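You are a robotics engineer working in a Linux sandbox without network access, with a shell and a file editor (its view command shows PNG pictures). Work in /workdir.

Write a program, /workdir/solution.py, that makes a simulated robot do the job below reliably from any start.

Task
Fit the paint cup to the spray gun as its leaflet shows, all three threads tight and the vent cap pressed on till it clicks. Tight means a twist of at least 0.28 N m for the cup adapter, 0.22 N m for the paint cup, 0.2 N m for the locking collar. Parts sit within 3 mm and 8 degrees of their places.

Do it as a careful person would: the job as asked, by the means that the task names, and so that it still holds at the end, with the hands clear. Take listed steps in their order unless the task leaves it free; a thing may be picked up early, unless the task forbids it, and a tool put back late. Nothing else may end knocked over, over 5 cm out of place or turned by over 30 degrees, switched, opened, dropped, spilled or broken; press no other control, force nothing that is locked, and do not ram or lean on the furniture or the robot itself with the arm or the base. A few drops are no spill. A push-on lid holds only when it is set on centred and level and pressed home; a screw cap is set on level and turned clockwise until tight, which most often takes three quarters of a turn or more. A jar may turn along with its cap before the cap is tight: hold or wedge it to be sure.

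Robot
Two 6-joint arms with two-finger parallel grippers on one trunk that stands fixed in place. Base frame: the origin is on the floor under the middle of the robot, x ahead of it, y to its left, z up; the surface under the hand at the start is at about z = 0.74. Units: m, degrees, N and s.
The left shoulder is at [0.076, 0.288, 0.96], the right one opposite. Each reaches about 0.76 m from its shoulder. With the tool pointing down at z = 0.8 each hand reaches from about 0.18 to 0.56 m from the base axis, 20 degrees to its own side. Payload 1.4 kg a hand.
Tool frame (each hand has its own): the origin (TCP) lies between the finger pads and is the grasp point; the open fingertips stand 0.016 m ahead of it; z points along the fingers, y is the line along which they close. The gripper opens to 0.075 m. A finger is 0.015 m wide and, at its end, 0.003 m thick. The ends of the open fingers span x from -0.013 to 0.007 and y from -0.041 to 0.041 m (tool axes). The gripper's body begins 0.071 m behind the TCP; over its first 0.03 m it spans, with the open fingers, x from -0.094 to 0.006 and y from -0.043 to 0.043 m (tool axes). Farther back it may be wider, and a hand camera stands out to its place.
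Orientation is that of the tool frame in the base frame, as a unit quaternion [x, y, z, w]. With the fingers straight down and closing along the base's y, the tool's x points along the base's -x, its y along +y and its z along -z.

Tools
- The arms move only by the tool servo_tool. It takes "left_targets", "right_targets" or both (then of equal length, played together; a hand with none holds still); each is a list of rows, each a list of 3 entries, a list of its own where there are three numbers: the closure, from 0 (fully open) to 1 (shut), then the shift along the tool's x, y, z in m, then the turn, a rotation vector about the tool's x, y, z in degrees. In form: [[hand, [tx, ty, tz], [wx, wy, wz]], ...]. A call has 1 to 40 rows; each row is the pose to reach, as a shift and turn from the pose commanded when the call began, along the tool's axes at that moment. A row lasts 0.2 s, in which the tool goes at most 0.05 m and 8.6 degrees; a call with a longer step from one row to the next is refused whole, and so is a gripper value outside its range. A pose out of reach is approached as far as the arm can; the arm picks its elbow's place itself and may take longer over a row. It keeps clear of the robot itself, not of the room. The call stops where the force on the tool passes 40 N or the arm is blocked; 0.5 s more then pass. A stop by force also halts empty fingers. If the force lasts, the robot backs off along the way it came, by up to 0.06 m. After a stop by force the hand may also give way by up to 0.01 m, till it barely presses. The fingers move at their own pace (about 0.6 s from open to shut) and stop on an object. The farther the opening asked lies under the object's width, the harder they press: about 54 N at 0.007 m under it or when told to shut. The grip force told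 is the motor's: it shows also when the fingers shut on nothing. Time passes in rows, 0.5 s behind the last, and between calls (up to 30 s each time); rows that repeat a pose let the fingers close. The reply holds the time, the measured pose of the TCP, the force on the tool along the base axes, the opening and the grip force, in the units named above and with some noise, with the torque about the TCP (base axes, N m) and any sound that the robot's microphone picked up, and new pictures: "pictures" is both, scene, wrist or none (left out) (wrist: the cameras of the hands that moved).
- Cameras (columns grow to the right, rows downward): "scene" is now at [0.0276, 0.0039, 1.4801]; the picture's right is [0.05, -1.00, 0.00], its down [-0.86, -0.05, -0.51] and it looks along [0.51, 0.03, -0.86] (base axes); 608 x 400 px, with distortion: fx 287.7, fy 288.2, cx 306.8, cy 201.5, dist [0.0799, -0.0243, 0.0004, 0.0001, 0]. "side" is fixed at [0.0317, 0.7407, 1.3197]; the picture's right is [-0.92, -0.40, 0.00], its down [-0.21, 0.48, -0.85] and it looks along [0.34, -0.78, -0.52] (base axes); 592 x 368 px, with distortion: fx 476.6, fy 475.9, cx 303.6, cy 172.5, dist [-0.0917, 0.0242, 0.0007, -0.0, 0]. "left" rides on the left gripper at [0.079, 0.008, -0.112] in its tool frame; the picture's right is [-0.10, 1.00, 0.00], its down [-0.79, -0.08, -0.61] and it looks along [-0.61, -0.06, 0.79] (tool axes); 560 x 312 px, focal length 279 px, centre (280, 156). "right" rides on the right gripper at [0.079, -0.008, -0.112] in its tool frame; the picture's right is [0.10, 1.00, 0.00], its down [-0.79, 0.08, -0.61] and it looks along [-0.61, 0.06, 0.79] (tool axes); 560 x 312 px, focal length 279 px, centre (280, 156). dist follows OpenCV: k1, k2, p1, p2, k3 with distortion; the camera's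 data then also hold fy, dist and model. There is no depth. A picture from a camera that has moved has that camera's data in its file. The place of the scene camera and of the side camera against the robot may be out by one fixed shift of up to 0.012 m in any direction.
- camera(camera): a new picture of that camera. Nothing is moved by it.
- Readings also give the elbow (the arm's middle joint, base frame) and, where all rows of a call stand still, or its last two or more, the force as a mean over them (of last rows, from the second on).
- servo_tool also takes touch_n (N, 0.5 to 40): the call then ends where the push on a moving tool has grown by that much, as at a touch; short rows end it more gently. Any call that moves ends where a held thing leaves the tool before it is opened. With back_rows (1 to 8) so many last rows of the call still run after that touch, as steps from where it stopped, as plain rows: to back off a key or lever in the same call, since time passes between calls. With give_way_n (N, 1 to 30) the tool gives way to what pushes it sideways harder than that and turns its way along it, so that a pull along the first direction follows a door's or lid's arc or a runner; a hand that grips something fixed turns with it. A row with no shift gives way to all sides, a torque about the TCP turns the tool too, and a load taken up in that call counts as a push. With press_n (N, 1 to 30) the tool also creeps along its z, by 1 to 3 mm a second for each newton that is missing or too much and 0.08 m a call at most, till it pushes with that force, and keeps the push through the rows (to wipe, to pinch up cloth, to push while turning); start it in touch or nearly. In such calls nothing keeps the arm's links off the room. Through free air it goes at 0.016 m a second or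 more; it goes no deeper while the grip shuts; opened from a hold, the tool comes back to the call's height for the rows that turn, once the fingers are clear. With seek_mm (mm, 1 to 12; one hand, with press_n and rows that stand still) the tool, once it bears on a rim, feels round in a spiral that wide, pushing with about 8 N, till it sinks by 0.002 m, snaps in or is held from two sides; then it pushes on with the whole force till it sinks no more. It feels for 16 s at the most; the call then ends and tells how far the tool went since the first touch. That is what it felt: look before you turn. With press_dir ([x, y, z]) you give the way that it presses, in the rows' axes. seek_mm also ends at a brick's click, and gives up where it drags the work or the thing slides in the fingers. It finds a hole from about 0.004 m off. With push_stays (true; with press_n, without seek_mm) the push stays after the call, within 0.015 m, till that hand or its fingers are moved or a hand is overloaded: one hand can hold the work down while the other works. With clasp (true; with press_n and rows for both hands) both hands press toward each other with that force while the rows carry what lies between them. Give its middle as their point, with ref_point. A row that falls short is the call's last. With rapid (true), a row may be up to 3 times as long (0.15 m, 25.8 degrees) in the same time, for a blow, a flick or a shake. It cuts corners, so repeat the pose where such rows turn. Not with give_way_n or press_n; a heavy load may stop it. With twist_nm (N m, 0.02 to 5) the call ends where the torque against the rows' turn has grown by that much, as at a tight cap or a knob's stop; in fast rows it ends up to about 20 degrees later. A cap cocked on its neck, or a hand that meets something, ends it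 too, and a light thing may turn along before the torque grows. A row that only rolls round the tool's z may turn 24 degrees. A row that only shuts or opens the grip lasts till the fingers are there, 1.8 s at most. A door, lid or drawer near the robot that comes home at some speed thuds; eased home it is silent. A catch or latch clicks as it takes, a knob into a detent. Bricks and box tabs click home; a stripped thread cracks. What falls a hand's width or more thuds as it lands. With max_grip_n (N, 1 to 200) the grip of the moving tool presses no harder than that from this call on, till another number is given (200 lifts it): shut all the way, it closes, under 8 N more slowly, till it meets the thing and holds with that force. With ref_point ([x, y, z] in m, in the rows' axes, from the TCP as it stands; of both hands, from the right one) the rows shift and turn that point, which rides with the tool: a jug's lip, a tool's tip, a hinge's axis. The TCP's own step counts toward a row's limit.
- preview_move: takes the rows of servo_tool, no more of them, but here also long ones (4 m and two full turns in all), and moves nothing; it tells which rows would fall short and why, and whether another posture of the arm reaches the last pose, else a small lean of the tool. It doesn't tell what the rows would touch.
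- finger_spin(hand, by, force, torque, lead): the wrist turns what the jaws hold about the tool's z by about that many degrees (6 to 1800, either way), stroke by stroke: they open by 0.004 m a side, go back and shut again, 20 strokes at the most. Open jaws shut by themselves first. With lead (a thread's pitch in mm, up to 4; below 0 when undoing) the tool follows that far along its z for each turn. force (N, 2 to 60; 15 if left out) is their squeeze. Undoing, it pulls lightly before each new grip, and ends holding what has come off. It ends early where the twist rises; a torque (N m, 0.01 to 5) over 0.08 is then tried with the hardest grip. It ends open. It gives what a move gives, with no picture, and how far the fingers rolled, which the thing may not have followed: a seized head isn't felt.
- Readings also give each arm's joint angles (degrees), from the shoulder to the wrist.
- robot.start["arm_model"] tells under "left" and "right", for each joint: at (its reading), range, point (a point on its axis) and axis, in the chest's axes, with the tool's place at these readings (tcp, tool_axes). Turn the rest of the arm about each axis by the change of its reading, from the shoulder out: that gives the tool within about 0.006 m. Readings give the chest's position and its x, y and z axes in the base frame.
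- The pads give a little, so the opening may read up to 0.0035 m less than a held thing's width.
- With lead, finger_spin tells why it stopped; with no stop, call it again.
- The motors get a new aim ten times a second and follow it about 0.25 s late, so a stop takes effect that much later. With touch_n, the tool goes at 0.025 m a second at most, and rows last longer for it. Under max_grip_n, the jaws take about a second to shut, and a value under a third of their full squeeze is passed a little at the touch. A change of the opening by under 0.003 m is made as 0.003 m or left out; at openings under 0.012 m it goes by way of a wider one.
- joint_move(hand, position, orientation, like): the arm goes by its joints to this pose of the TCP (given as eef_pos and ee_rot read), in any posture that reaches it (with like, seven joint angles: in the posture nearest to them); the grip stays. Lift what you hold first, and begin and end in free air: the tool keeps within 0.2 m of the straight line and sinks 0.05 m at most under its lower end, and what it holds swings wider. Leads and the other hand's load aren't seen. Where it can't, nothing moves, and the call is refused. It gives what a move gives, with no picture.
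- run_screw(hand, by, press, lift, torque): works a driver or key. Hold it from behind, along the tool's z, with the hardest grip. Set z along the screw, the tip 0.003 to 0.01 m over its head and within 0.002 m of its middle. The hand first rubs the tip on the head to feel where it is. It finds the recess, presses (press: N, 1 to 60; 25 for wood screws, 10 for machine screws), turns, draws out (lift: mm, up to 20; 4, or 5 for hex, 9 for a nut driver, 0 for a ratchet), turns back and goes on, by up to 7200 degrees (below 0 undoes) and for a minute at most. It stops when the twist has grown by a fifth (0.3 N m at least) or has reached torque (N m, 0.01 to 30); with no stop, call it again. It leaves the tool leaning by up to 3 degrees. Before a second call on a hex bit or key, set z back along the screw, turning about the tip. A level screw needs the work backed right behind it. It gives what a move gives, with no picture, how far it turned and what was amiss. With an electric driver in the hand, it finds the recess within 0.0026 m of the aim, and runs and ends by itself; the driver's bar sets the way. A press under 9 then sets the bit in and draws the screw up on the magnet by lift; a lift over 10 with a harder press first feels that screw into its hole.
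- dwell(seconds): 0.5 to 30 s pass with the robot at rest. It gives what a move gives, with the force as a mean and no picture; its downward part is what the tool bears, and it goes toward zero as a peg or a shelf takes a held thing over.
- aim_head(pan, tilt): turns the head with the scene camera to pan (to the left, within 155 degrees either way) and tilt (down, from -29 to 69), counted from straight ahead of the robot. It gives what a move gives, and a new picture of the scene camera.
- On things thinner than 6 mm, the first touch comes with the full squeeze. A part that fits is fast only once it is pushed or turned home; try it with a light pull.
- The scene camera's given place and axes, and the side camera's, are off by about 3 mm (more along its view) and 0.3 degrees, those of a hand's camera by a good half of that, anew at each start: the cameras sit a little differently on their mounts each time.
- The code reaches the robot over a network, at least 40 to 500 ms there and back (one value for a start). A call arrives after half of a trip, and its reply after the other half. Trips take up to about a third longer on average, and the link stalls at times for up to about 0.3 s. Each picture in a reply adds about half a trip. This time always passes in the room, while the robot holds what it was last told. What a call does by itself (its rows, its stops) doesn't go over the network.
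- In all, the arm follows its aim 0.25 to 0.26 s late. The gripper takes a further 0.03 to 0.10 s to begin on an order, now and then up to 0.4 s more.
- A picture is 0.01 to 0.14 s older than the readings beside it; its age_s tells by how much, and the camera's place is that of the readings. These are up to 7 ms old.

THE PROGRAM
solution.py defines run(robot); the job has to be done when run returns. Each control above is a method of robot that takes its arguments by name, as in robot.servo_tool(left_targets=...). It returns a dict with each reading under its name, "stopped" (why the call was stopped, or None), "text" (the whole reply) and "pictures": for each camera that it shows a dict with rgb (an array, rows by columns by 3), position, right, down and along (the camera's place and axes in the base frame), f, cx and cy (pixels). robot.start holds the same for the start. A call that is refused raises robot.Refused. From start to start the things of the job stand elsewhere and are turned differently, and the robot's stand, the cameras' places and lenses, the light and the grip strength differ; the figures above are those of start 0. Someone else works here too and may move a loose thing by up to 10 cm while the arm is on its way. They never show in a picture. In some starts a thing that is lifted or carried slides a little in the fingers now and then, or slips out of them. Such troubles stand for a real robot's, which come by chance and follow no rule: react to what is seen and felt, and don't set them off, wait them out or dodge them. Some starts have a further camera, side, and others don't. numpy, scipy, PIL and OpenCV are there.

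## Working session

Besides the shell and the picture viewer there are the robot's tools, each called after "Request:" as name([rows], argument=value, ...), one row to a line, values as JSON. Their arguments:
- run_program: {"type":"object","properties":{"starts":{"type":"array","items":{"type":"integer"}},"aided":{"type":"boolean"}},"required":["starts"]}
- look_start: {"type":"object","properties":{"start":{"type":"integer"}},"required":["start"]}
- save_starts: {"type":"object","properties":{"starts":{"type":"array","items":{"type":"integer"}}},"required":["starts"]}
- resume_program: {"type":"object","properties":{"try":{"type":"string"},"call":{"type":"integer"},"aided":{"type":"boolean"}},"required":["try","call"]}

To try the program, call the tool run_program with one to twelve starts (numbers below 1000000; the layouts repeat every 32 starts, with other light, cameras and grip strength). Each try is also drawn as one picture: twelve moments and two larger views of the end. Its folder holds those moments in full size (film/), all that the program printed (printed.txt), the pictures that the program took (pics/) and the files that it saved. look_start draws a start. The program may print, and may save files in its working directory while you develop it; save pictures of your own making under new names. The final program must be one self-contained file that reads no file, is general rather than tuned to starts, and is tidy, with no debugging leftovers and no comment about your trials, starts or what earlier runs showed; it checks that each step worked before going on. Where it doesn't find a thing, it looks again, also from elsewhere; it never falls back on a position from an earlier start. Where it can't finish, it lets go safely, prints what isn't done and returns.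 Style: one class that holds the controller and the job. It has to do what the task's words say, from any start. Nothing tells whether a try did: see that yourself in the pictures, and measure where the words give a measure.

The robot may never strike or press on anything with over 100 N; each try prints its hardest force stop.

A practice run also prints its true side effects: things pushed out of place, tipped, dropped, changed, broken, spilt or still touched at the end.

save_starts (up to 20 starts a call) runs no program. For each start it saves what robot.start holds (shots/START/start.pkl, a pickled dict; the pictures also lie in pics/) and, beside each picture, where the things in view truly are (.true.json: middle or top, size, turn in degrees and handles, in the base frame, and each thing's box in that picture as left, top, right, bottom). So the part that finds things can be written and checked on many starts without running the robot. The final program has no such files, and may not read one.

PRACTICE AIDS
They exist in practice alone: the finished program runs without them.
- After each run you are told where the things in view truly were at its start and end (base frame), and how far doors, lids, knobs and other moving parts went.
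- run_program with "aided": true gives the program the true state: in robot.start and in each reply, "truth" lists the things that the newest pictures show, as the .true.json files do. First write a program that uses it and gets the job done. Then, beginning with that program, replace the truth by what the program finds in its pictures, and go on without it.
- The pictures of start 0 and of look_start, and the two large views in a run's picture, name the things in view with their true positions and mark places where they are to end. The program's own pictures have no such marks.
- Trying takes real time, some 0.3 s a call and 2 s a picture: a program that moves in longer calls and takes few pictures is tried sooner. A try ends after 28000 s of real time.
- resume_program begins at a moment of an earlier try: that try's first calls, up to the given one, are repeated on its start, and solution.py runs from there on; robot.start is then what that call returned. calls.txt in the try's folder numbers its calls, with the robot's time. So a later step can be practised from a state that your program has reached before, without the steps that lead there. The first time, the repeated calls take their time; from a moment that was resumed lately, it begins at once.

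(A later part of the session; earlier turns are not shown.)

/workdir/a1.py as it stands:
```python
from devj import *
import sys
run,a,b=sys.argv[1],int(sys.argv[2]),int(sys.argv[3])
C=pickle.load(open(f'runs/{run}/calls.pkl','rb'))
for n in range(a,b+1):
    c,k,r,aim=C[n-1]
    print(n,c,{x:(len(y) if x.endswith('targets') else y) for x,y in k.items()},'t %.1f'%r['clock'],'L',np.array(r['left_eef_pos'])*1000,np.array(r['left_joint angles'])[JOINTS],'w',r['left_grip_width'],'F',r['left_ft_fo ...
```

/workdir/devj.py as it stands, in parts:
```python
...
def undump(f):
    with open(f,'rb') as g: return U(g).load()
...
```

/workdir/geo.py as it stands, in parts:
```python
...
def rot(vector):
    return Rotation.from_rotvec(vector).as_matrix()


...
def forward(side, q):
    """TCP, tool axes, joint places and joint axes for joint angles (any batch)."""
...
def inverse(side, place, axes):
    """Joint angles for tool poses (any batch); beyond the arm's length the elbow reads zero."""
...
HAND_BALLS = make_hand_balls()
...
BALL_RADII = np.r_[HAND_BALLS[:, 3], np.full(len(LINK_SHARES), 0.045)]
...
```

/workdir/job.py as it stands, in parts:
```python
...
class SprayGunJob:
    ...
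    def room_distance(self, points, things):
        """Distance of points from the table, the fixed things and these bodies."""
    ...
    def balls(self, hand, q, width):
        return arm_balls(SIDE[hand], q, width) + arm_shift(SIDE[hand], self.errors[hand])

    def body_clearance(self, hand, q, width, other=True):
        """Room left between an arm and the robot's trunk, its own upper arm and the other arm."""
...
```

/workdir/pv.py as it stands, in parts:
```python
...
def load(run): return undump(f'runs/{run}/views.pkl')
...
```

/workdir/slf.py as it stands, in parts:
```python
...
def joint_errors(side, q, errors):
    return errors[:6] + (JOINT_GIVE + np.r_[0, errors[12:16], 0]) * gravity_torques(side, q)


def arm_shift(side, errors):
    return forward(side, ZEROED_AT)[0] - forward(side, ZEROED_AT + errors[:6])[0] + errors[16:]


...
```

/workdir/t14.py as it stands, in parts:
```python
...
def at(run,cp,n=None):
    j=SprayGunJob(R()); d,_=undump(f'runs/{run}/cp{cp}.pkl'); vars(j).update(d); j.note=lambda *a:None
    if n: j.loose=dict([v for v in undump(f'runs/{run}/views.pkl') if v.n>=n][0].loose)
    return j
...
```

View /workdir/tmp/m.png

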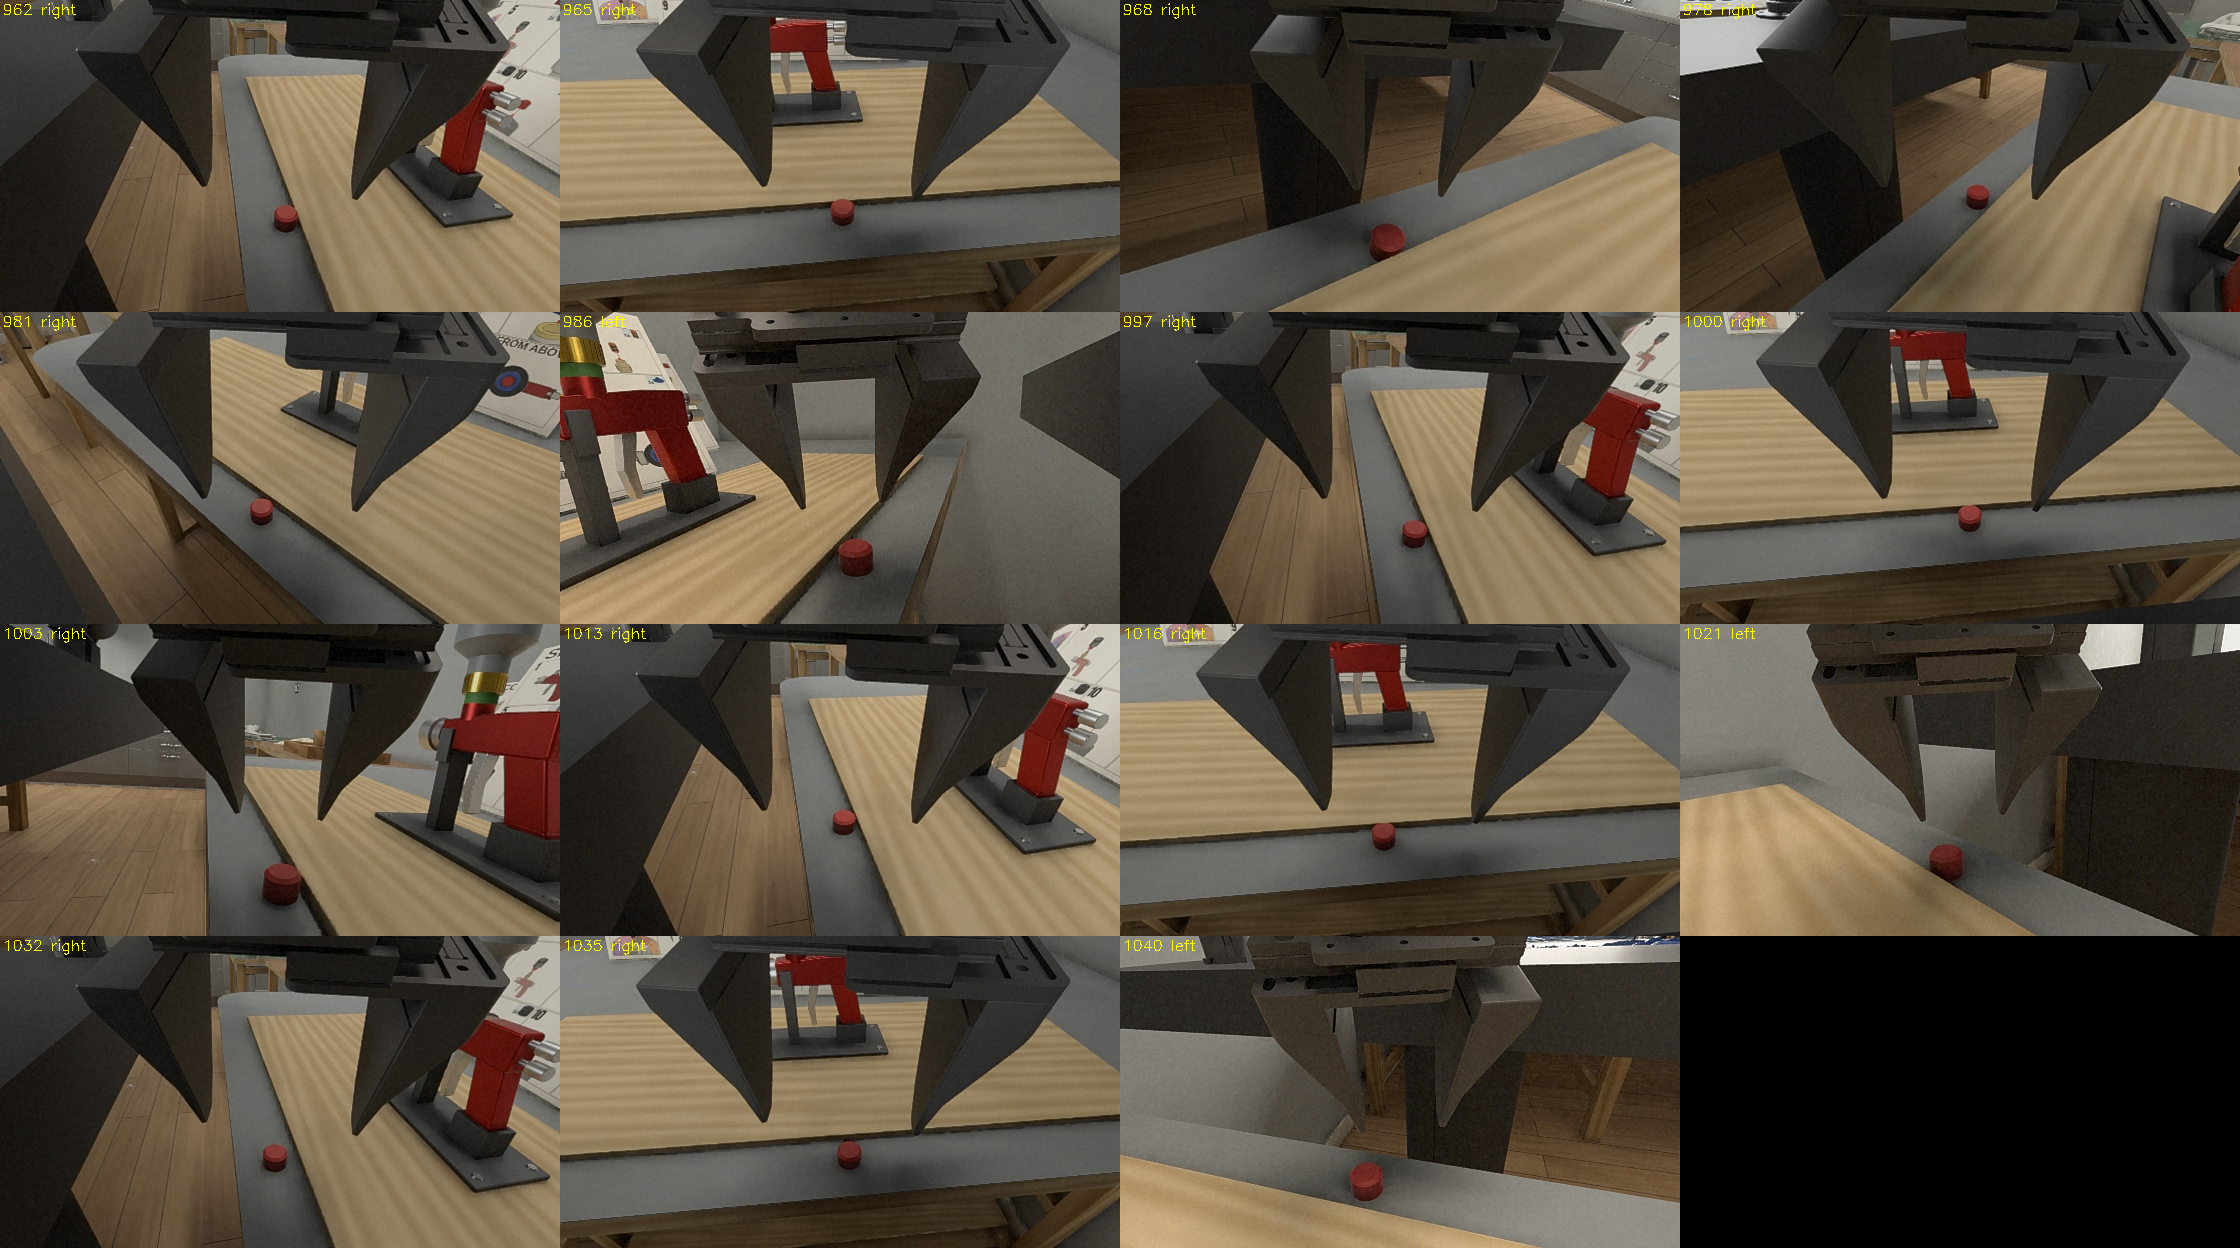

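```bash
cd /workdir && python a1.py 027_start273 965 1030 | cut -c1-220; python - <<'E'
from devj import *
d,_=undump('runs/027_start273/cp957.pkl')
print(d['stack'][0].origin, d['board'].centre, d['board'].axes[:2,:2], d['table'])
for k,t in d['T'].items(): print(k,t['centre'],t.get('yaw'),t.get('size'))
E
```

```text
965 servo_tool {'pictures': 'wrist', 'right_targets': 1} t 1692.5 L [291.7 333.4 989. ] [ -6.6 -13.5 113.7  64.   89.4 -10.9] w 0.0147 F [0.9, 0.1, 0.0] | R [232.5 -45.1 851.2] [ 51.6  12.2 120.8  40.   95.6  64.2]
966 preview {'right_targets': 25} t 1692.5 L [291.7 333.4 989. ] [ -6.6 -13.5 113.7  64.   89.4 -10.9] w 0.0147 F [0.9, 0.1, 0.0] | R [232.5 -45.1 851.2] [ 51.6  12.2 120.8  40.   95.6  64.2]
967 servo_tool {'right_targets': 25} t 1702.1 L [291.6 333.5 988.9] [ -6.6 -13.5 113.7  64.   89.4 -10.9] w 0.0147 F [1.4, 0.1, -0.1] | R [279.  -56.8 805.1] [ 44.3  16.5 128.8  25.7  68.2 -95.7]
968 servo_tool {'pictures': 'wrist', 'right_targets': 1} t 1703.1 L [291.5 333.5 988.9] [ -6.6 -13.5 113.7  64.   89.4 -10.9] w 0.0147 F [0.0, -0.4, 0.0] | R [278.9 -56.8 805.2] [ 44.3  16.4 128.8  25.7  68.3 -95.6]
969 servo_tool {'right_targets': 5} t 1704.9 L [291.5 333.5 988.9] [ -6.6 -13.5 113.7  64.   89.4 -10.9] w 0.0147 F [-0.5, 0.2, 0.9] | R [281.  -59.8 769.2] [ 43.6  23.5 129.5  19.6  68.1 -95.8]
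970 servo_tool {'right_targets': 2} t 1706.0 L [291.5 333.6 988.9] [ -6.6 -13.5 113.8  64.   89.4 -10.9] w 0.0147 F [1.0, -0.2, 0.3] | R [281.5 -59.9 765.1] [ 43.7  24.3 129.5  19.   68.4 -95.4]
971 servo_tool {'right_targets': 3} t 1707.4 L [291.5 333.6 988.8] [ -6.6 -13.5 113.8  64.   89.4 -10.9] w 0.0147 F [-0.2, -0.2, -0.2] | R [281.7 -60.2 764.9] [ 43.7  24.3 129.5  18.9  68.4 -95.4]
972 servo_tool {'right_targets': 4} t 1708.9 L [291.5 333.6 988.8] [ -6.6 -13.5 113.8  64.   89.4 -10.9] w 0.0147 F [0.3, 0.8, 0.1] | R [281.7 -60.2 764.6] [ 43.7  24.2 129.8  18.4  68.4 -95.3]
973 servo_tool {'right_targets': 1, 'max_grip_n': 25} t 1711.7 L [291.4 333.6 988.8] [ -6.6 -13.5 113.8  64.   89.4 -10.9] w 0.0147 F [-0.1, -0.2, -0.1] | R [290.  -48.9 767.9] [ 43.7  24.4 129.3  15.9  67.6 -95.7]
974 servo_tool {'right_targets': 1} t 1712.8 L [291.4 333.6 988.8] [ -6.7 -13.5 113.8  64.   89.4 -10.9] w 0.0147 F [0.4, -0.8, 0.5] | R [287.4 -52.5 764.1] [ 43.7  24.6 130.   15.5  67.9 -95.7]
975 servo_tool {'right_targets': 3} t 1714.2 L [291.4 333.6 988.8] [ -6.7 -13.5 113.8  64.   89.4 -10.9] w 0.0147 F [-0.1, -0.3, 0.1] | R [276.5 -65.5 783.2] [ 43.5  19.2 131.7  20.7  68.2 -95.8]
976 preview {'right_targets': 7} t 1714.2 L [291.4 333.6 988.8] [ -6.7 -13.5 113.8  64.   89.4 -10.9] w 0.0147 F [-0.1, -0.3, 0.1] | R [276.5 -65.5 783.2] [ 43.5  19.2 131.7  20.7  68.2 -95.8]
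977 servo_tool {'right_targets': 7} t 1716.6 L [291.4 333.6 988.8] [ -6.7 -13.5 113.8  64.   89.4 -10.9] w 0.0147 F [-0.1, 0.2, 1.1] | R [ 308.3 -106.8  833.8] [ 33.4  16.  120.4  40.8  67.  -85.8]
978 servo_tool {'pictures': 'wrist', 'right_targets': 1} t 1717.5 L [291.4 333.6 988.8] [ -6.7 -13.5 113.8  64.   89.4 -10.9] w 0.0147 F [-0.1, 0.0, -0.3] | R [ 308.8 -106.6  834.1] [ 33.3  15.9 120.3  40.9  67.  -85.8]
979 preview {'right_targets': 15} t 1717.5 L [291.4 333.6 988.8] [ -6.7 -13.5 113.8  64.   89.4 -10.9] w 0.0147 F [-0.1, 0.0, -0.3] | R [ 308.8 -106.6  834.1] [ 33.3  15.9 120.3  40.9  67.  -85.8]
980 servo_tool {'right_targets': 15} t 1721.7 L [291.3 333.6 988.8] [ -6.7 -13.5 113.8  64.   89.4 -10.9] w 0.0147 F [0.9, 0.2, 0.2] | R [242.4 -80.2 844.6] [ 47.6   9.4 125.9  32.8  88.6  12.5]
981 servo_tool {'pictures': 'wrist', 'right_targets': 1} t 1722.6 L [291.3 333.6 988.8] [ -6.7 -13.5 113.8  64.   89.4 -10.9] w 0.0147 F [-0.4, -0.6, 0.4] | R [242.3 -80.2 844.5] [ 47.6   9.4 125.9  32.8  88.6  12.5]
982 preview {'right_targets': 15} t 1722.6 L [291.3 333.6 988.8] [ -6.7 -13.5 113.8  64.   89.4 -10.9] w 0.0147 F [-0.4, -0.6, 0.4] | R [242.3 -80.2 844.5] [ 47.6   9.4 125.9  32.8  88.6  12.5]
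983 servo_tool {'right_targets': 15} t 1730.3 L [291.3 333.6 988.8] [ -6.7 -13.5 113.8  64.   89.4 -10.9] w 0.0147 F [0.8, -0.4, 1.0] | R [ 293.  -331.9  985. ] [ -9.7  -9.3 111.1  66.6  85.2  -8.2]
984 preview {'left_targets': 17} t 1730.3 L [291.3 333.6 988.8] [ -6.7 -13.5 113.8  64.   89.4 -10.9] w 0.0147 F [0.8, -0.4, 1.0] | R [ 293.  -331.9  985. ] [ -9.7  -9.3 111.1  66.6  85.2  -8.2]
985 servo_tool {'left_targets': 17} t 1734.8 L [273.4 -48.1 814.1] [ 59.4  19.4 135.2 -20.2  90.9  -4.5] w 0.0398 F [-0.2, 1.0, 0.3] | R [ 293.1 -331.9  985. ] [ -9.7  -9.3 111.1  66.6  85.2  -8.2]
986 servo_tool {'pictures': 'wrist', 'left_targets': 1} t 1735.7 L [273.4 -48.  814.1] [ 59.4  19.4 135.2 -20.2  90.9  -4.6] w 0.0398 F [-0.1, 0.3, -0.1] | R [ 293.1 -331.9  985. ] [ -9.7  -9.3 111.1  66.6  85.2  -8.2]
987 servo_tool {'left_targets': 4} t 1737.4 L [267.2 -50.6 785.6] [ 60.3  25.1 135.6 -25.2  90.9  -4.6] w 0.0398 F [-0.3, 0.6, 0.3] | R [ 293.1 -331.9  985.1] [ -9.7  -9.3 111.1  66.6  85.2  -8.2]
988 servo_tool {'left_targets': 2} t 1738.6 L [269.2 -52.2 783.3] [ 60.2  26.1 135.7 -27.   91.2  -4.5] w 0.0398 F [0.3, 0.0, 0.6] | R [ 293.1 -331.9  985.1] [ -9.7  -9.3 111.1  66.6  85.2  -8.2]
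989 servo_tool {'left_targets': 3} t 1739.9 L [268.7 -51.2 782.2] [ 60.3  26.1 135.7 -26.8  91.3  -4.5] w 0.0398 F [-0.3, 0.8, 1.3] | R [ 293.1 -331.9  985.1] [ -9.7  -9.3 111.1  66.6  85.2  -8.2]
990 servo_tool {'left_targets': 1, 'max_grip_n': 25} t 1742.6 L [269.7 -52.4 783.2] [ 60.3  26.1 135.6 -27.1  91.5  -4.4] w 0.0 F [1.3, -0.3, -0.2] | R [ 293.1 -332.   985.2] [ -9.7  -9.3 111.1  66.6  85.2  -8.2]
991 servo_tool {'left_targets': 1} t 1743.7 L [269.6 -52.1 783. ] [ 60.4  26.1 135.6 -27.   91.6  -4.4] w 0.04 F [0.0, 0.3, 0.1] | R [ 293.1 -332.   985.2] [ -9.7  -9.3 111.1  66.6  85.2  -8.2]
992 servo_tool {'left_targets': 3} t 1745.1 L [268.2 -49.  808.9] [ 60.3  20.2 134.9 -19.8  91.6  -4.4] w 0.04 F [-0.2, 0.1, -1.0] | R [ 293.1 -332.   985.2] [ -9.7  -9.3 111.1  66.6  85.2  -8.2]
993 preview {'left_targets': 17} t 1745.1 L [268.2 -49.  808.9] [ 60.3  20.2 134.9 -19.8  91.6  -4.4] w 0.04 F [-0.2, 0.1, -1.0] | R [ 293.1 -332.   985.2] [ -9.7  -9.3 111.1  66.6  85.2  -8.2]
994 servo_tool {'left_targets': 17} t 1749.5 L [291.  334.6 987.8] [ -6.8 -13.5 114.1  63.8  89.6 -10.7] w 0.0161 F [1.0, -0.4, 0.0] | R [ 293.2 -332.   985.3] [ -9.7  -9.3 111.1  66.6  85.2  -8.2]
995 preview {'right_targets': 14} t 1749.5 L [291.  334.6 987.8] [ -6.8 -13.5 114.1  63.8  89.6 -10.7] w 0.0161 F [1.0, -0.4, 0.0] | R [ 293.2 -332.   985.3] [ -9.7  -9.3 111.1  66.6  85.2  -8.2]
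996 servo_tool {'right_targets': 14} t 1753.3 L [290.8 334.6 988. ] [ -6.8 -13.6 114.   63.8  89.6 -10.7] w 0.0161 F [0.6, 0.4, -0.1] | R [252.4 -90.1 841.9] [ 44.    2.2 136.   21.5  77.7 -24.8]
997 servo_tool {'pictures': 'wrist', 'right_targets': 1} t 1754.2 L [290.8 334.7 988. ] [ -6.8 -13.6 114.   63.8  89.6 -10.7] w 0.0161 F [0.3, 0.0, 0.2] | R [251.7 -90.5 841.2] [ 44.    2.2 136.1  21.5  77.6 -24.9]
998 preview {'right_targets': 15} t 1754.2 L [290.8 334.7 988. ] [ -6.8 -13.6 114.   63.8  89.6 -10.7] w 0.0161 F [0.3, 0.0, 0.2] | R [251.7 -90.5 841.2] [ 44.    2.2 136.1  21.5  77.6 -24.9]
999 servo_tool {'right_targets': 15} t 1758.3 L [290.8 334.7 988. ] [ -6.8 -13.6 114.   63.8  89.6 -10.7] w 0.0161 F [-0.2, -0.4, 0.4] | R [225.5 -24.4 850. ] [ 54.8  14.9 117.5  41.1  95.8  67.6]
1000 servo_tool {'pictures': 'wrist', 'right_targets': 1} t 1759.3 L [290.8 334.8 988.1] [ -6.8 -13.6 114.   63.8  89.6 -10.7] w 0.0161 F [0.2, -0.2, 0.2] | R [225.5 -24.4 850. ] [ 54.8  15.  117.5  41.1  95.8  67.6]
1001 preview {'right_targets': 17} t 1759.3 L [290.8 334.8 988.1] [ -6.8 -13.6 114.   63.8  89.6 -10.7] w 0.0161 F [0.2, -0.2, 0.2] | R [225.5 -24.4 850. ] [ 54.8  15.  117.5  41.1  95.8  67.6]
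1002 servo_tool {'right_targets': 17} t 1767.0 L [290.8 334.9 988.1] [ -6.8 -13.6 114.   63.8  89.6 -10.7] w 0.0161 F [0.4, -0.9, -0.3] | R [271.4 -45.8 805.5] [ 43.4   9.6 150.5 -21.1  71.1 -20.4]
1003 servo_tool {'pictures': 'wrist', 'right_targets': 1} t 1767.9 L [290.8 334.9 988.2] [ -6.8 -13.6 114.   63.8  89.6 -10.7] w 0.0161 F [0.4, 0.4, -0.6] | R [271.1 -45.9 805.2] [ 43.5   9.6 150.5 -21.1  71.2 -20.3]
1004 servo_tool {'right_targets': 4} t 1769.6 L [290.8 334.9 988.2] [ -6.8 -13.6 114.   63.8  89.6 -10.7] w 0.0161 F [0.5, 0.2, -1.2] | R [272.3 -52.9 775.4] [ 41.8  17.3 150.4 -26.1  69.7 -20.8]
1005 servo_tool {'right_targets': 2} t 1770.8 L [290.8 334.9 988.2] [ -6.8 -13.6 114.   63.8  89.6 -10.7] w 0.0161 F [0.2, -0.2, -0.6] | R [276.2 -49.9 772. ] [ 41.6  18.8 149.4 -26.6  69.6 -21. ]
1006 servo_tool {'right_targets': 3} t 1772.1 L [290.8 334.9 988.2] [ -6.8 -13.6 114.   63.8  89.6 -10.7] w 0.0161 F [0.7, -0.4, 0.8] | R [276.9 -49.7 773. ] [ 41.5  18.8 150.2 -28.5  69.5 -20.9]
1007 servo_tool {'right_targets': 4} t 1773.7 L [290.8 334.9 988.2] [ -6.8 -13.6 114.   63.8  89.6 -10.7] w 0.0161 F [0.4, -0.3, -0.2] | R [274.3 -52.2 771.3] [ 41.3  18.8 150.2 -27.4  69.  -21. ]
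1008 servo_tool {'right_targets': 1, 'max_grip_n': 25} t 1776.2 L [290.8 334.9 988.2] [ -6.8 -13.6 114.   63.8  89.6 -10.7] w 0.0161 F [0.3, -0.6, 0.3] | R [274.3 -50.6 771.8] [ 41.5  18.8 149.8 -27.   69.1 -21. ]
1009 servo_tool {'right_targets': 1} t 1777.4 L [290.8 334.9 988.3] [ -6.8 -13.6 114.   63.8  89.6 -10.7] w 0.0161 F [0.8, 0.0, -0.1] | R [274.8 -51.  771.9] [ 41.4  18.8 149.8 -27.   69.1 -21. ]
1010 servo_tool {'right_targets': 3} t 1778.8 L [290.8 335.  988.3] [ -6.8 -13.6 114.   63.8  89.6 -10.7] w 0.0161 F [0.5, -0.4, -0.1] | R [274.1 -52.6 798.7] [ 41.3  11.3 148.7 -18.1  69.  -21.1]
1011 preview {'right_targets': 6} t 1778.8 L [290.8 335.  988.3] [ -6.8 -13.6 114.   63.8  89.6 -10.7] w 0.0161 F [0.5, -0.4, -0.1] | R [274.1 -52.6 798.7] [ 41.3  11.3 148.7 -18.1  69.  -21.1]
1012 servo_tool {'right_targets': 6} t 1781.0 L [290.8 335.  988.3] [ -6.8 -13.6 114.   63.8  89.6 -10.7] w 0.0161 F [0.4, -0.4, -0.6] | R [256.6 -99.3 835.7] [ 41.7   2.8 136.9  20.8  76.7 -27. ]
1013 servo_tool {'pictures': 'wrist', 'right_targets': 1} t 1781.9 L [290.8 335.  988.3] [ -6.8 -13.6 114.   63.8  89.6 -10.7] w 0.0161 F [0.0, 0.5, 0.3] | R [256.4 -99.4 836.1] [ 41.7   2.7 136.9  20.9  76.6 -27.1]
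1014 preview {'right_targets': 15} t 1781.9 L [290.8 335.  988.3] [ -6.8 -13.6 114.   63.8  89.6 -10.7] w 0.0161 F [0.0, 0.5, 0.3] | R [256.4 -99.4 836.1] [ 41.7   2.7 136.9  20.9  76.6 -27.1]
1015 servo_tool {'right_targets': 15} t 1786.1 L [290.8 335.  988.3] [ -6.9 -13.6 114.   63.8  89.6 -10.7] w 0.0161 F [0.0, -0.2, 0.6] | R [232.  -32.3 847.7] [ 53.1  14.6 118.6  39.9  95.6  65.5]
1016 servo_tool {'pictures': 'wrist', 'right_targets': 1} t 1787.0 L [290.8 335.  988.3] [ -6.9 -13.6 114.   63.8  89.6 -10.7] w 0.0161 F [-0.2, -0.7, -0.2] | R [232.  -32.3 847.7] [ 53.   14.6 118.6  39.9  95.6  65.5]
1017 preview {'right_targets': 16} t 1787.0 L [290.8 335.  988.3] [ -6.9 -13.6 114.   63.8  89.6 -10.7] w 0.0161 F [-0.2, -0.7, -0.2] | R [232.  -32.3 847.7] [ 53.   14.6 118.6  39.9  95.6  65.5]
1018 servo_tool {'right_targets': 16} t 1794.2 L [290.9 334.7 988.5] [ -6.9 -13.7 114.   63.8  89.6 -10.7] w 0.0161 F [-0.6, -1.2, 0.6] | R [ 292.5 -332.1  984.1] [ -9.8  -9.  111.1  66.7  85.1  -8.2]
1019 preview {'left_targets': 22} t 1794.2 L [290.9 334.7 988.5] [ -6.9 -13.7 114.   63.8  89.6 -10.7] w 0.0161 F [-0.6, -1.2, 0.6] | R [ 292.5 -332.1  984.1] [ -9.8  -9.  111.1  66.7  85.1  -8.2]
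1020 servo_tool {'left_targets': 22} t 1799.6 L [283.6 -39.1 797.3] [ 46.8  33.1 108.6  28.2  51.6 -85.1] w 0.04 F [-0.9, 1.0, 1.1] | R [ 292.6 -332.1  984.2] [ -9.8  -9.  111.1  66.7  85.2  -8.2]
1021 servo_tool {'pictures': 'wrist', 'left_targets': 1} t 1800.5 L [285.2 -39.1 797.8] [ 46.7  33.1 108.6  27.9  51.6 -85.1] w 0.04 F [-0.4, -0.3, -0.6] | R [ 292.6 -332.1  984.3] [ -9.8  -9.  111.1  66.7  85.2  -8.2]
1022 servo_tool {'left_targets': 4} t 1802.3 L [292.8 -50.5 780.1] [ 46.9  36.4 108.5  22.2  51.5 -85.1] w 0.04 F [-0.3, 0.0, 0.1] | R [ 292.6 -332.1  984.3] [ -9.8  -9.  111.1  66.7  85.2  -8.2]
1023 servo_tool {'left_targets': 2} t 1803.4 L [291.2 -48.8 772. ] [ 46.9  37.8 108.1  22.3  51.5 -85.1] w 0.04 F [-0.6, -0.3, 1.2] | R [ 292.7 -332.1  984.3] [ -9.8  -9.  111.1  66.7  85.2  -8.2]
1024 servo_tool {'left_targets': 3} t 1804.8 L [289.8 -47.3 771.4] [ 47.   37.8 108.1  22.6  51.7 -85.1] w 0.04 F [0.1, -0.4, 0.3] | R [ 292.7 -332.2  984.4] [ -9.8  -9.  111.1  66.7  85.2  -8.2]
1025 servo_tool {'left_targets': 1, 'max_grip_n': 25} t 1807.3 L [290.1 -47.5 770.2] [ 47.1  37.9 108.1  22.4  51.9 -85. ] w 0.0 F [-0.5, -0.6, -0.6] | R [ 292.7 -332.2  984.5] [ -9.8  -9.1 111.1  66.7  85.2  -8.2]
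1026 servo_tool {'left_targets': 1} t 1808.4 L [283.5 -45.  770. ] [ 47.3  37.9 108.1  23.9  51.4 -84.8] w 0.0398 F [-1.6, -0.5, 0.3] | R [ 292.7 -332.2  984.5] [ -9.8  -9.1 111.   66.7  85.2  -8.2]
1027 servo_tool {'left_targets': 3} t 1809.7 L [286.7 -47.1 797.1] [ 47.2  34.3 106.9  28.1  51.5 -84.9] w 0.04 F [-0.3, -0.6, -0.4] | R [ 292.7 -332.2  984.5] [ -9.8  -9.1 111.   66.7  85.2  -8.2]
1028 preview {'left_targets': 22} t 1809.7 L [286.7 -47.1 797.1] [ 47.2  34.3 106.9  28.1  51.5 -84.9] w 0.04 F [-0.3, -0.6, -0.4] | R [ 292.7 -332.2  984.5] [ -9.8  -9.1 111.   66.7  85.2  -8.2]
1029 servo_tool {'left_targets': 22} t 1815.2 L [290.2 333.2 987.6] [ -6.7 -13.5 114.1  64.   89.2 -10.8] w 0.0161 F [-0.6, -1.1, -1.1] | R [ 292.7 -332.2  984.7] [ -9.8  -9.1 111.   66.7  85.1  -8.2]
1030 preview {'right_targets': 14} t 1815.2 L [290.2 333.2 987.6] [ -6.7 -13.5 114.1  64.   89.2 -10.8] w 0.0161 F [-0.6, -1.1, -1.1] | R [ 292.7 -332.2  984.7] [ -9.8  -9.1 111.   66.7  85.1  -8.2]
[0.4 0.  0.9] [0.4 0.  0.7] [[ 1.  0.]
 [-0.  1.]] 0.7368787572217863
sealing ring [0.448, 0.003, 0.867] -149.0 [0.022, 0.021, 0.008]
plug filter [0.448, 0.003, 0.897] -57.0 [0.012, 0.012, 0.024]
cup liner [0.447, 0.003, 0.933] 137.0 [0.052, 0.051, 0.045]
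paint strainer [0.447, 0.003, 0.955] 169.0 [0.052, 0.051, 0.017]
cup lid [0.447, 0.003, 0.972] -134.0 [0.052, 0.052, 0.029]
cup adapter [0.447, 0.003, 0.884] 79.0 [0.027, 0.027, 0.026]
paint cup [0.447, 0.003, 0.916] -154.0 [0.052, 0.052, 0.062]
locking collar [0.447, 0.003, 0.954] -56.0 [0.058, 0.057, 0.037]
vent cap [0.287, -0.06, 0.747] -111.0 [0.02, 0.02, 0.014]
spray gun [0.447, -0.014, 0.817] -90.0 [0.127, 0.031, 0.124]
gun parts board [0.427, 0.003, 0.791] -90.0 [0.7, 0.26, 0.103]
spray gun leaflet [0.711, -0.004, 0.873] -96.0 [0.42, 0.193, 0.265]
colour wheel leaflet [0.946, 0.223, 0.873] -90.0 [0.42, 0.193, 0.265]
tester case leaflet [0.946, -0.217, 0.873] -90.0 [0.42, 0.193, 0.265]
```

```bash
cd /workdir && cat t14.py; cat > tmp/z1.py <<'E'
import sys; sys.path.insert(0,'/workdir')
from t14 import *
run='027_start273'
calls=pickle.load(open(f'/workdir/runs/{run}/calls.pkl','rb'))
for n in (1020,1029,1039):
    s=at(run,957,n-1)
    c,k,r,aim=calls[n-1]
    print(n,c,list(k))
    hand='left'
    if 'left_targets' not in k: continue
    place,axes=calls[n-2][3][hand]
    for row in k['left_targets']:
        p=place+axes@np.array(row[1]); a=axes@rot(np.radians(row[2]))
        q=inverse(1,p,a); q=q+joint_errors(1,q,s.errors[hand])
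        b=s.balls(hand,q,0.04); 
        d=s.room_distance(b,s.stack)-BALL_RADII
        J=forward(1,q)[2]+arm_shift(1,s.errors[hand])
        print(np.degrees(q),'hand %.0f'%(1000*d[:len(HAND_BALLS)].min()),d[len(HAND_BALLS):]*1000,'knuckle',J[3]*1000,'centre',J[4]*1000,'body %.0f'%(1000*s.body_clearance(hand,q,0.04)))
E
python tmp/z1.py
```

```text
from t12 import *
def at(run,cp,n=None):
    j=SprayGunJob(R()); d,_=undump(f'runs/{run}/cp{cp}.pkl'); vars(j).update(d); j.note=lambda *a:None
    if n: j.loose=dict([v for v in undump(f'runs/{run}/views.pkl') if v.n>=n][0].loose)
    return j
if __name__=='__main__':
    for run,cp,n,k in (('023_start26',836,845,'vent cap'),('023_start26',836,None,'vent cap'),('023_start9',289,296,'plug filter'),('023_start9',289,302,'plug filter')):
        j=at(run,cp,n); t=j.loose[k]; print(run,n,middle(t)*1000,t.axis*100,'h %.1f'%(height_over_ground(t,j.board)*1000),'inlet',j.stack[0].origin*1000,[ (h,arm_shift(SIDE[h],j.errors[h])*1000) for h in SIDE])
        why(j,k,j.obstacles(but=k)); g=PARTS[k].grips
        c=j.grip_costs(g,j.grounded(t),TIGHT_PLAY,j.obstacles(but=k)); print('finite',np.isfinite(c).sum((1,2)),c.min()); print(chain(j,k))
1020 servo_tool ['left_targets']
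[ -6.1 -12.9 113.9  69.6  88.1  -8.2] hand 162 [181.2 181.9 187.6 193.3 198.9 204.6 210.3] knuckle [ 295.3  326.4 1221.6] centre [ 307.3  327.7 1148.6] body 60
[ -4.7 -11.6 114.1  69.   86.8 -11.2] hand 163 [186.  186.5 191.  195.4 199.9 204.4 208.8] knuckle [ 302.1  321.8 1216.2] centre [ 313.   322.6 1143. ] body 63
[ -2.4  -9.5 114.2  68.   84.7 -15.6] hand 162 [194.4 194.6 197.1 199.6 202.1 204.6 207.1] knuckle [ 311.9  313.6 1208.2] centre [ 321.4  314.  1134.8] body 70
[ -0.   -7.5 114.3  66.8  82.7 -20. ] hand 162 [204.1 204.1 204.5 204.9 205.2 205.6 206. ] knuckle [ 321.2  304.  1200.2] centre [ 329.4  304.  1126.7] body 78
[  2.5  -5.4 114.3  65.5  80.6 -24.2] hand 163 [215.  214.9 213.  211.2 209.4 207.5 205.7] knuckle [ 329.8  293.2 1192.3] centre [ 337.   292.9 1118.6] body 87
[  5.1  -3.3 114.2  64.1  78.6 -28.4] hand 164 [227.1 226.8 222.7 218.6 214.5 210.4 206.3] knuckle [ 337.6  281.2 1184.3] centre [ 344.1  280.6 1110.5] body 97
[  7.8  -1.2 114.   62.6  76.6 -32.5] hand 163 [240.4 240.  233.5 227.1 220.7 214.2 207.8] knuckle [ 344.7  268.  1176.1] centre [ 350.5  267.2 1102.3] body 108
[ 10.6   1.  113.8  61.   74.6 -36.6] hand 159 [254.7 254.2 245.4 236.6 227.8 219.  210.2] knuckle [ 350.9  253.7 1167.7] centre [ 356.2  252.7 1093.9] body 121
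[ 13.5   3.2 113.6  59.3  72.6 -40.6] hand 150 [270.  269.4 258.3 247.1 236.  224.9 213.7] knuckle [ 356.2  238.5 1159. ] centre [ 361.2  237.3 1085.2] body 133
[ 16.4   5.4 113.2  57.6  70.7 -44.5] hand 141 [272.6 285.6 272.1 258.7 245.2 231.7 218.3] knuckle [ 360.5  222.3 1150. ] centre [ 365.2  220.9 1076.2] body 146
[ 19.4   7.7 112.9  55.7  68.7 -48.4] hand 132 [256.6 289.1 278.4 269.7 255.4 239.7 224. ] knuckle [ 363.6  205.2 1140.5] centre [ 368.2  203.6 1066.7] body 142
[ 22.4  10.1 112.5  53.6  66.7 -52.3] hand 115 [239.1 272.2 273.2 265.6 265.1 248.7 230.8] knuckle [ 365.6  187.4 1130.5] centre [ 370.1  185.6 1056.7] body 138
[ 25.5  12.6 112.   51.5  64.7 -56.1] hand 55 [221.4 255.1 267.  260.8 261.4 258.8 238.8] knuckle [ 366.2  169.  1119.9] centre [ 370.7  166.8 1046. ] body 134
[ 28.6  15.1 111.6  49.3  62.7 -59.9] hand 35 [203.8 238.1 259.8 255.  256.9 265.5 248. ] knuckle [ 365.6  150.  1108.5] centre [ 370.1  147.5 1034.6] body 129
[ 31.6  17.6 111.1  47.1  60.8 -63.4] hand 23 [187.5 222.3 251.9 248.6 251.9 261.7 257.7] knuckle [ 363.6  131.8 1097. ] centre [ 368.2  129.  1023.2] body 124
[ 34.2  20.  110.7  45.   59.2 -66.5] hand 23 [173.4 208.6 243.8 242.  246.7 257.8 267.2] knuckle [ 360.8  115.5 1086.1] centre [ 365.5  112.3 1012.3] body 116
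[ 37.3  22.8 110.1  42.4  57.2 -70.1] hand 30 [157.8 193.  232.9 233.  239.6 252.3 270.4] knuckle [ 356.2   96.3 1072.3] centre [361.   92.7 998.5] body 101
[ 40.5  26.  109.5  39.6  55.1 -73.8] hand 38 [142.8 177.7 218.7 222.  230.8 245.4 265.1] knuckle [ 349.9   76.4 1056.5] centre [354.6  72.3 982.8] body 83
[ 43.1  28.7 109.   37.2  53.4 -76.8] hand 45 [132.1 166.3 207.3 211.9 222.5 238.8 260. ] knuckle [ 343.5   60.6 1042.6] centre [348.3  56.1 968.9] body 68
[ 45.1  30.9 108.6  35.3  52.1 -79. ] hand 38 [124.9 158.3 197.7 203.2 215.3 233.1 255.5] knuckle [ 338.    49.  1031.3] centre [342.8  44.2 957.6] body 56
[ 46.3  32.3 108.4  33.9  51.3 -80.5] hand 32 [120.4 152.9 190.6 197.1 210.2 229.  252.3] knuckle [ 334.1   41.5 1023.4] centre [338.9  36.5 949.7] body 48
[ 46.9  33.  108.3  33.3  50.9 -81.1] hand 29 [118.5 150.5 187.3 194.3 207.9 227.  250.7] knuckle [ 332.3   38.3 1019.8] centre [337.1  33.2 946.1] body 45
1029 servo_tool ['left_targets']
[ 46.3  33.2 106.9  35.1  52.  -80. ] hand 30 [118.5 150.9 191.6 198.  210.2 228.  250.5] knuckle [ 337.6   37.9 1023.3] centre [341.8  33.5 949.5] body 51
[ 44.3  31.7 107.5  36.5  53.1 -77.4] hand 35 [121.2 154.8 195.5 205.1 215.9 232.7 254.3] knuckle [ 344.2   49.6 1030.4] centre [348.2  45.8 956.6] body 62
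[ 41.3  29.4 108.5  38.6  54.7 -73.5] hand 36 [126.7 161.1 202.8 214.5 223.7 238.9 259.4] knuckle [ 352.7   67.4 1040.6] centre [356.2  64.4 966.7] body 76
[ 38.4  27.1 109.6  40.6  56.4 -69.5] hand 32 [134.8 169.6 211.6 222.7 230.5 244.5 263.9] knuckle [ 359.6   85.4 1050.3] centre [362.4  83.1 976.3] body 90
[ 35.5  24.8 110.6  42.6  58.2 -65.6] hand 26 [145.3 179.8 221.8 229.9 236.4 249.3 267.9] knuckle [ 364.9  103.3 1059.5] centre [367.  101.8 985.5] body 103
[ 32.9  22.7 111.5  44.4  59.8 -61.9] hand 22 [156.6 190.6 232.1 235.6 241.1 253.2 271.2] knuckle [ 368.5  119.8 1067.8] centre [370.  118.9 993.8] body 113
[ 30.1  20.4 112.6  46.4  61.7 -58. ] hand 29 [170.1 203.5 243.7 241.1 245.7 257.  261.2] knuckle [ 371.1  137.5 1076.6] centre [ 371.9  137.1 1002.6] body 116
[ 27.2  18.  113.5  48.4  63.6 -53.9] hand 47 [185.  217.7 249.6 246.  249.7 260.4 251.8] knuckle [ 372.5  155.3 1085.5] centre [ 372.6  155.2 1011.5] body 117
[ 24.4  15.6 114.4  50.3  65.5 -49.9] hand 69 [200.9 232.8 254.9 250.4 253.3 261.3 242.9] knuckle [ 372.6  172.9 1094.5] centre [ 372.2  173.1 1020.5] body 119
[ 21.6  13.2 115.2  52.3  67.5 -45.8] hand 97 [217.7 248.8 259.6 254.3 256.5 251.4 234.9] knuckle [ 371.5  190.2 1103.8] centre [ 370.7  190.5 1029.8] body 121
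[ 18.7  10.7 115.9  54.2  69.5 -41.7] hand 106 [235.1 265.6 264.  257.9 256.8 242.2 227.6] knuckle [ 369.2  207.1 1113.4] centre [ 368.2  207.5 1039.4] body 123
[ 15.9   8.2 116.4  56.1  71.6 -37.7] hand 116 [253.1 282.2 268.2 259.  246.4 233.8 221.2] knuckle [ 365.7  223.7 1123.5] centre [ 364.8  224.  1049.5] body 121
[ 13.    5.6 116.8  58.   73.7 -33.6] hand 127 [259.6 268.1 257.6 247.2 236.8 226.3 215.9] knuckle [ 361.   239.8 1134.1] centre [ 360.5  239.9 1060.1] body 112
[ 10.2   2.9 117.   59.9  75.9 -29.5] hand 138 [252.7 252.6 244.4 236.2 228.  219.8 211.6] knuckle [ 355.1  255.3 1145.2] centre [ 355.3  255.2 1071.2] body 100
[  7.3   0.3 117.   61.7  78.  -25.5] hand 147 [238.  237.9 232.  226.1 220.2 214.3 208.4] knuckle [ 347.9  270.1 1157. ] centre [ 349.3  269.9 1083. ] body 89
[  4.4  -2.5 116.8  63.4  80.2 -21.6] hand 151 [224.1 224.  220.5 217.  213.5 210.  206.5] knuckle [ 339.4  284.  1169.5] centre [ 342.3  283.8 1095.5] body 80
[  1.6  -5.2 116.4  65.1  82.4 -17.7] hand 153 [211.1 211.1 210.  209.  207.9 206.9 205.8] knuckle [ 329.6  297.  1182.5] centre [ 334.4  296.9 1108.6] body 72
[ -1.2  -8.  115.7  66.8  84.6 -13.9] hand 156 [199.2 199.3 200.7 202.1 203.5 205.  206.4] knuckle [ 318.4  308.9 1196. ] centre [ 325.5  309.  1122.4] body 66
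[ -3.4 -10.3 115.1  68.1  86.3 -10.9] hand 159 [190.5 190.8 194.2 197.6 201.  204.3 207.7] knuckle [ 308.4  317.4 1207.2] centre [ 317.6  318.  1133.8] body 62
[ -5.1 -11.9 114.5  69.   87.6  -8.8] hand 161 [184.5 185.1 189.9 194.7 199.5 204.4 209.2] knuckle [ 300.3  323.2 1215.7] centre [ 311.2  324.2 1142.5] body 60
[ -6.2 -13.1 114.   69.6  88.4  -7.3] hand 161 [180.8 181.5 187.3 193.1 198.9 204.7 210.5] knuckle [ 294.7  326.8 1221.4] centre [ 306.8  328.1 1148.4] body 59
[ -6.7 -13.6 113.8  69.9  88.8  -6.6] hand 159 [179.  179.8 186.1 192.4 198.6 204.9 211.1] knuckle [ 291.8  328.5 1224.3] centre [ 304.5  330.  1151.4] body 58
1039 servo_tool ['left_targets']
[ -5.8 -12.9 113.6  69.9  88.5  -7.9] hand 162 [182.4 183.1 188.5 193.9 199.3 204.7 210. ] knuckle [ 295.7  325.3 1222.4] centre [ 307.7  326.5 1149.4] body 60
[ -3.8 -11.4 113.3  69.8  87.8 -10.5] hand 163 [189.5 189.9 193.6 197.2 200.9 204.6 208.2] knuckle [ 303.3  318.4 1218.6] centre [ 313.8  319.1 1145.4] body 63
[ -0.8  -9.1 112.8  69.7  86.9 -14.4] hand 162 [201.  201.1 202.2 203.2 204.3 205.3 206.4] knuckle [ 313.9  307.1 1212.9] centre [ 322.5  307.2 1139.4] body 69
[  2.2  -7.  112.3  69.4  86.  -18.4] hand 162 [213.5 213.4 211.8 210.2 208.7 207.1 205.5] knuckle [ 323.5  294.8 1207.2] centre [ 330.3  294.5 1133.5] body 77
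[  5.1  -4.9 111.7  69.   85.2 -22.4] hand 162 [226.7 226.5 222.3 218.2 214.  209.9 205.7] knuckle [ 332.   281.6 1201.5] centre [ 337.4  281.1 1127.7] body 85
[  8.1  -2.8 111.1  68.5  84.5 -26.5] hand 163 [240.7 240.4 233.7 227.  220.3 213.6 206.8] knuckle [ 339.5  267.6 1195.8] centre [ 343.6  267.  1121.9] body 94
[ 11.   -0.8 110.5  68.   83.7 -30.7] hand 164 [255.3 255.  245.8 236.6 227.3 218.1 208.9] knuckle [ 345.9  252.9 1190. ] centre [ 348.9  252.4 1116.1] body 105
[ 13.9   1.2 109.8  67.3  83.1 -34.9] hand 165 [270.4 270.2 258.5 246.8 235.2 223.5 211.8] knuckle [ 351.2  237.8 1184.2] centre [ 353.3  237.2 1110.3] body 116
[ 16.7   3.1 109.1  66.6  82.4 -39.1] hand 167 [286.  285.8 271.7 257.7 243.6 229.6 215.6] knuckle [ 355.5  222.1 1178.4] centre [ 356.8  221.7 1104.4] body 128
[ 19.6   5.1 108.4  65.9  81.7 -43.4] hand 165 [285.9 301.7 285.4 269.1 252.7 236.4 220.1] knuckle [ 358.7  206.2 1172.4] centre [ 359.5  205.9 1098.4] body 140
[ 22.3   7.  107.7  65.   81.1 -47.8] hand 154 [273.  306.  294.4 280.9 262.4 243.9 225.4] knuckle [ 360.9  189.9 1166.2] centre [ 361.2  189.8 1092.2] body 152
[ 25.1   8.9 107.   64.1  80.4 -52.1] hand 137 [260.4 293.8 291.  280.2 272.5 251.9 231.3] knuckle [ 362.2  173.5 1159.8] centre [ 362.1  173.5 1085.8] body 150
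[ 27.8  10.9 106.2  63.2  79.6 -56.6] hand 124 [248.2 282.1 287.  277.  273.1 260.6 238. ] knuckle [ 362.5  156.9 1153. ] centre [ 362.1  157.1 1079. ] body 147
[ 30.5  12.8 105.5  62.3  78.9 -61. ] hand 56 [236.4 270.7 282.2 273.3 270.3 269.8 245.3] knuckle [ 361.8  140.2 1145.9] centre [ 361.2  140.6 1071.9] body 145
[ 33.1  14.8 104.8  61.3  78.  -65.5] hand 41 [225.1 259.7 276.7 268.9 266.9 270.8 253.2] knuckle [ 360.3  123.5 1138.3] centre [ 359.3  124.1 1064.4] body 137
[ 35.7  16.9 104.   60.3  77.1 -70. ] hand 35 [214.4 249.1 270.3 263.8 263.  267.8 261.8] knuckle [ 357.9  106.8 1130.2] centre [ 356.6  107.7 1056.2] body 126
[ 38.3  19.  103.3  59.3  76.1 -74.6] hand 39 [204.3 239.1 263.  258.  258.4 264.3 271. ] knuckle [ 354.6   90.1 1121.5] centre [ 352.9   91.4 1047.5] body 114
[ 40.8  21.2 102.5  58.4  75.  -79.2] hand 40 [195.  229.6 254.8 251.3 253.2 260.2 272.2] knuckle [ 350.4   73.5 1112. ] centre [ 348.3   75.3 1038.1] body 101
[ 43.3  23.4 101.8  57.4  73.8 -83.9] hand 35 [186.5 220.8 245.5 243.7 247.1 255.6 268.6] knuckle [ 345.3   57.1 1101.8] centre [ 342.8   59.4 1027.9] body 88
[ 45.8  25.8 101.1  56.5  72.5 -88.6] hand 37 [178.2 211.3 235.1 235.1 240.2 250.2 264.5] knuckle [ 339.2   40.9 1090.8] centre [ 336.2   43.9 1016.9] body 74
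[ 48.3  28.2 100.4  55.5  71.1 -93.3] hand 47 [170.4 202.6 223.5 225.4 232.4 244.  259.7] knuckle [ 332.2   25.  1078.8] centre [ 328.7   29.  1005. ] body 60
[ 50.7  30.7  99.7  54.7  69.5 -98.1] hand 33 [163.3 194.3 210.6 214.6 223.6 237.  254.2] knuckle [ 324.2    9.5 1065.8] centre [320.1  14.6 992.1] body 45
[  52.6   32.7   99.2   54.    68.2 -101.8] hand 23 [158.4 188.1 199.8 205.5 216.  230.9 249.5] knuckle [ 317.5   -2.  1055.1] centre [312.8   4.  981.5] body 34
[  53.8   34.1   98.9   53.6   67.3 -104.3] hand 21 [155.4 184.2 192.2 199.  210.7 226.6 246.1] knuckle [ 312.6   -9.5 1047.7] centre [307.7  -2.7 974.2] body 26
[  54.6   34.9   98.7   53.3   66.7 -105.7] hand 20 [153.8 181.9 187.5 195.  207.4 223.9 244. ] knuckle [ 309.6  -13.8 1043.1] centre [304.5  -6.6 969.6] body 22
[  54.9   35.3   98.6   53.2   66.5 -106.5] hand 20 [153.  180.8 185.2 193.  205.7 222.6 242.9] knuckle [ 308.1  -15.9 1040.8] centre [302.9  -8.5 967.4] body 20
```

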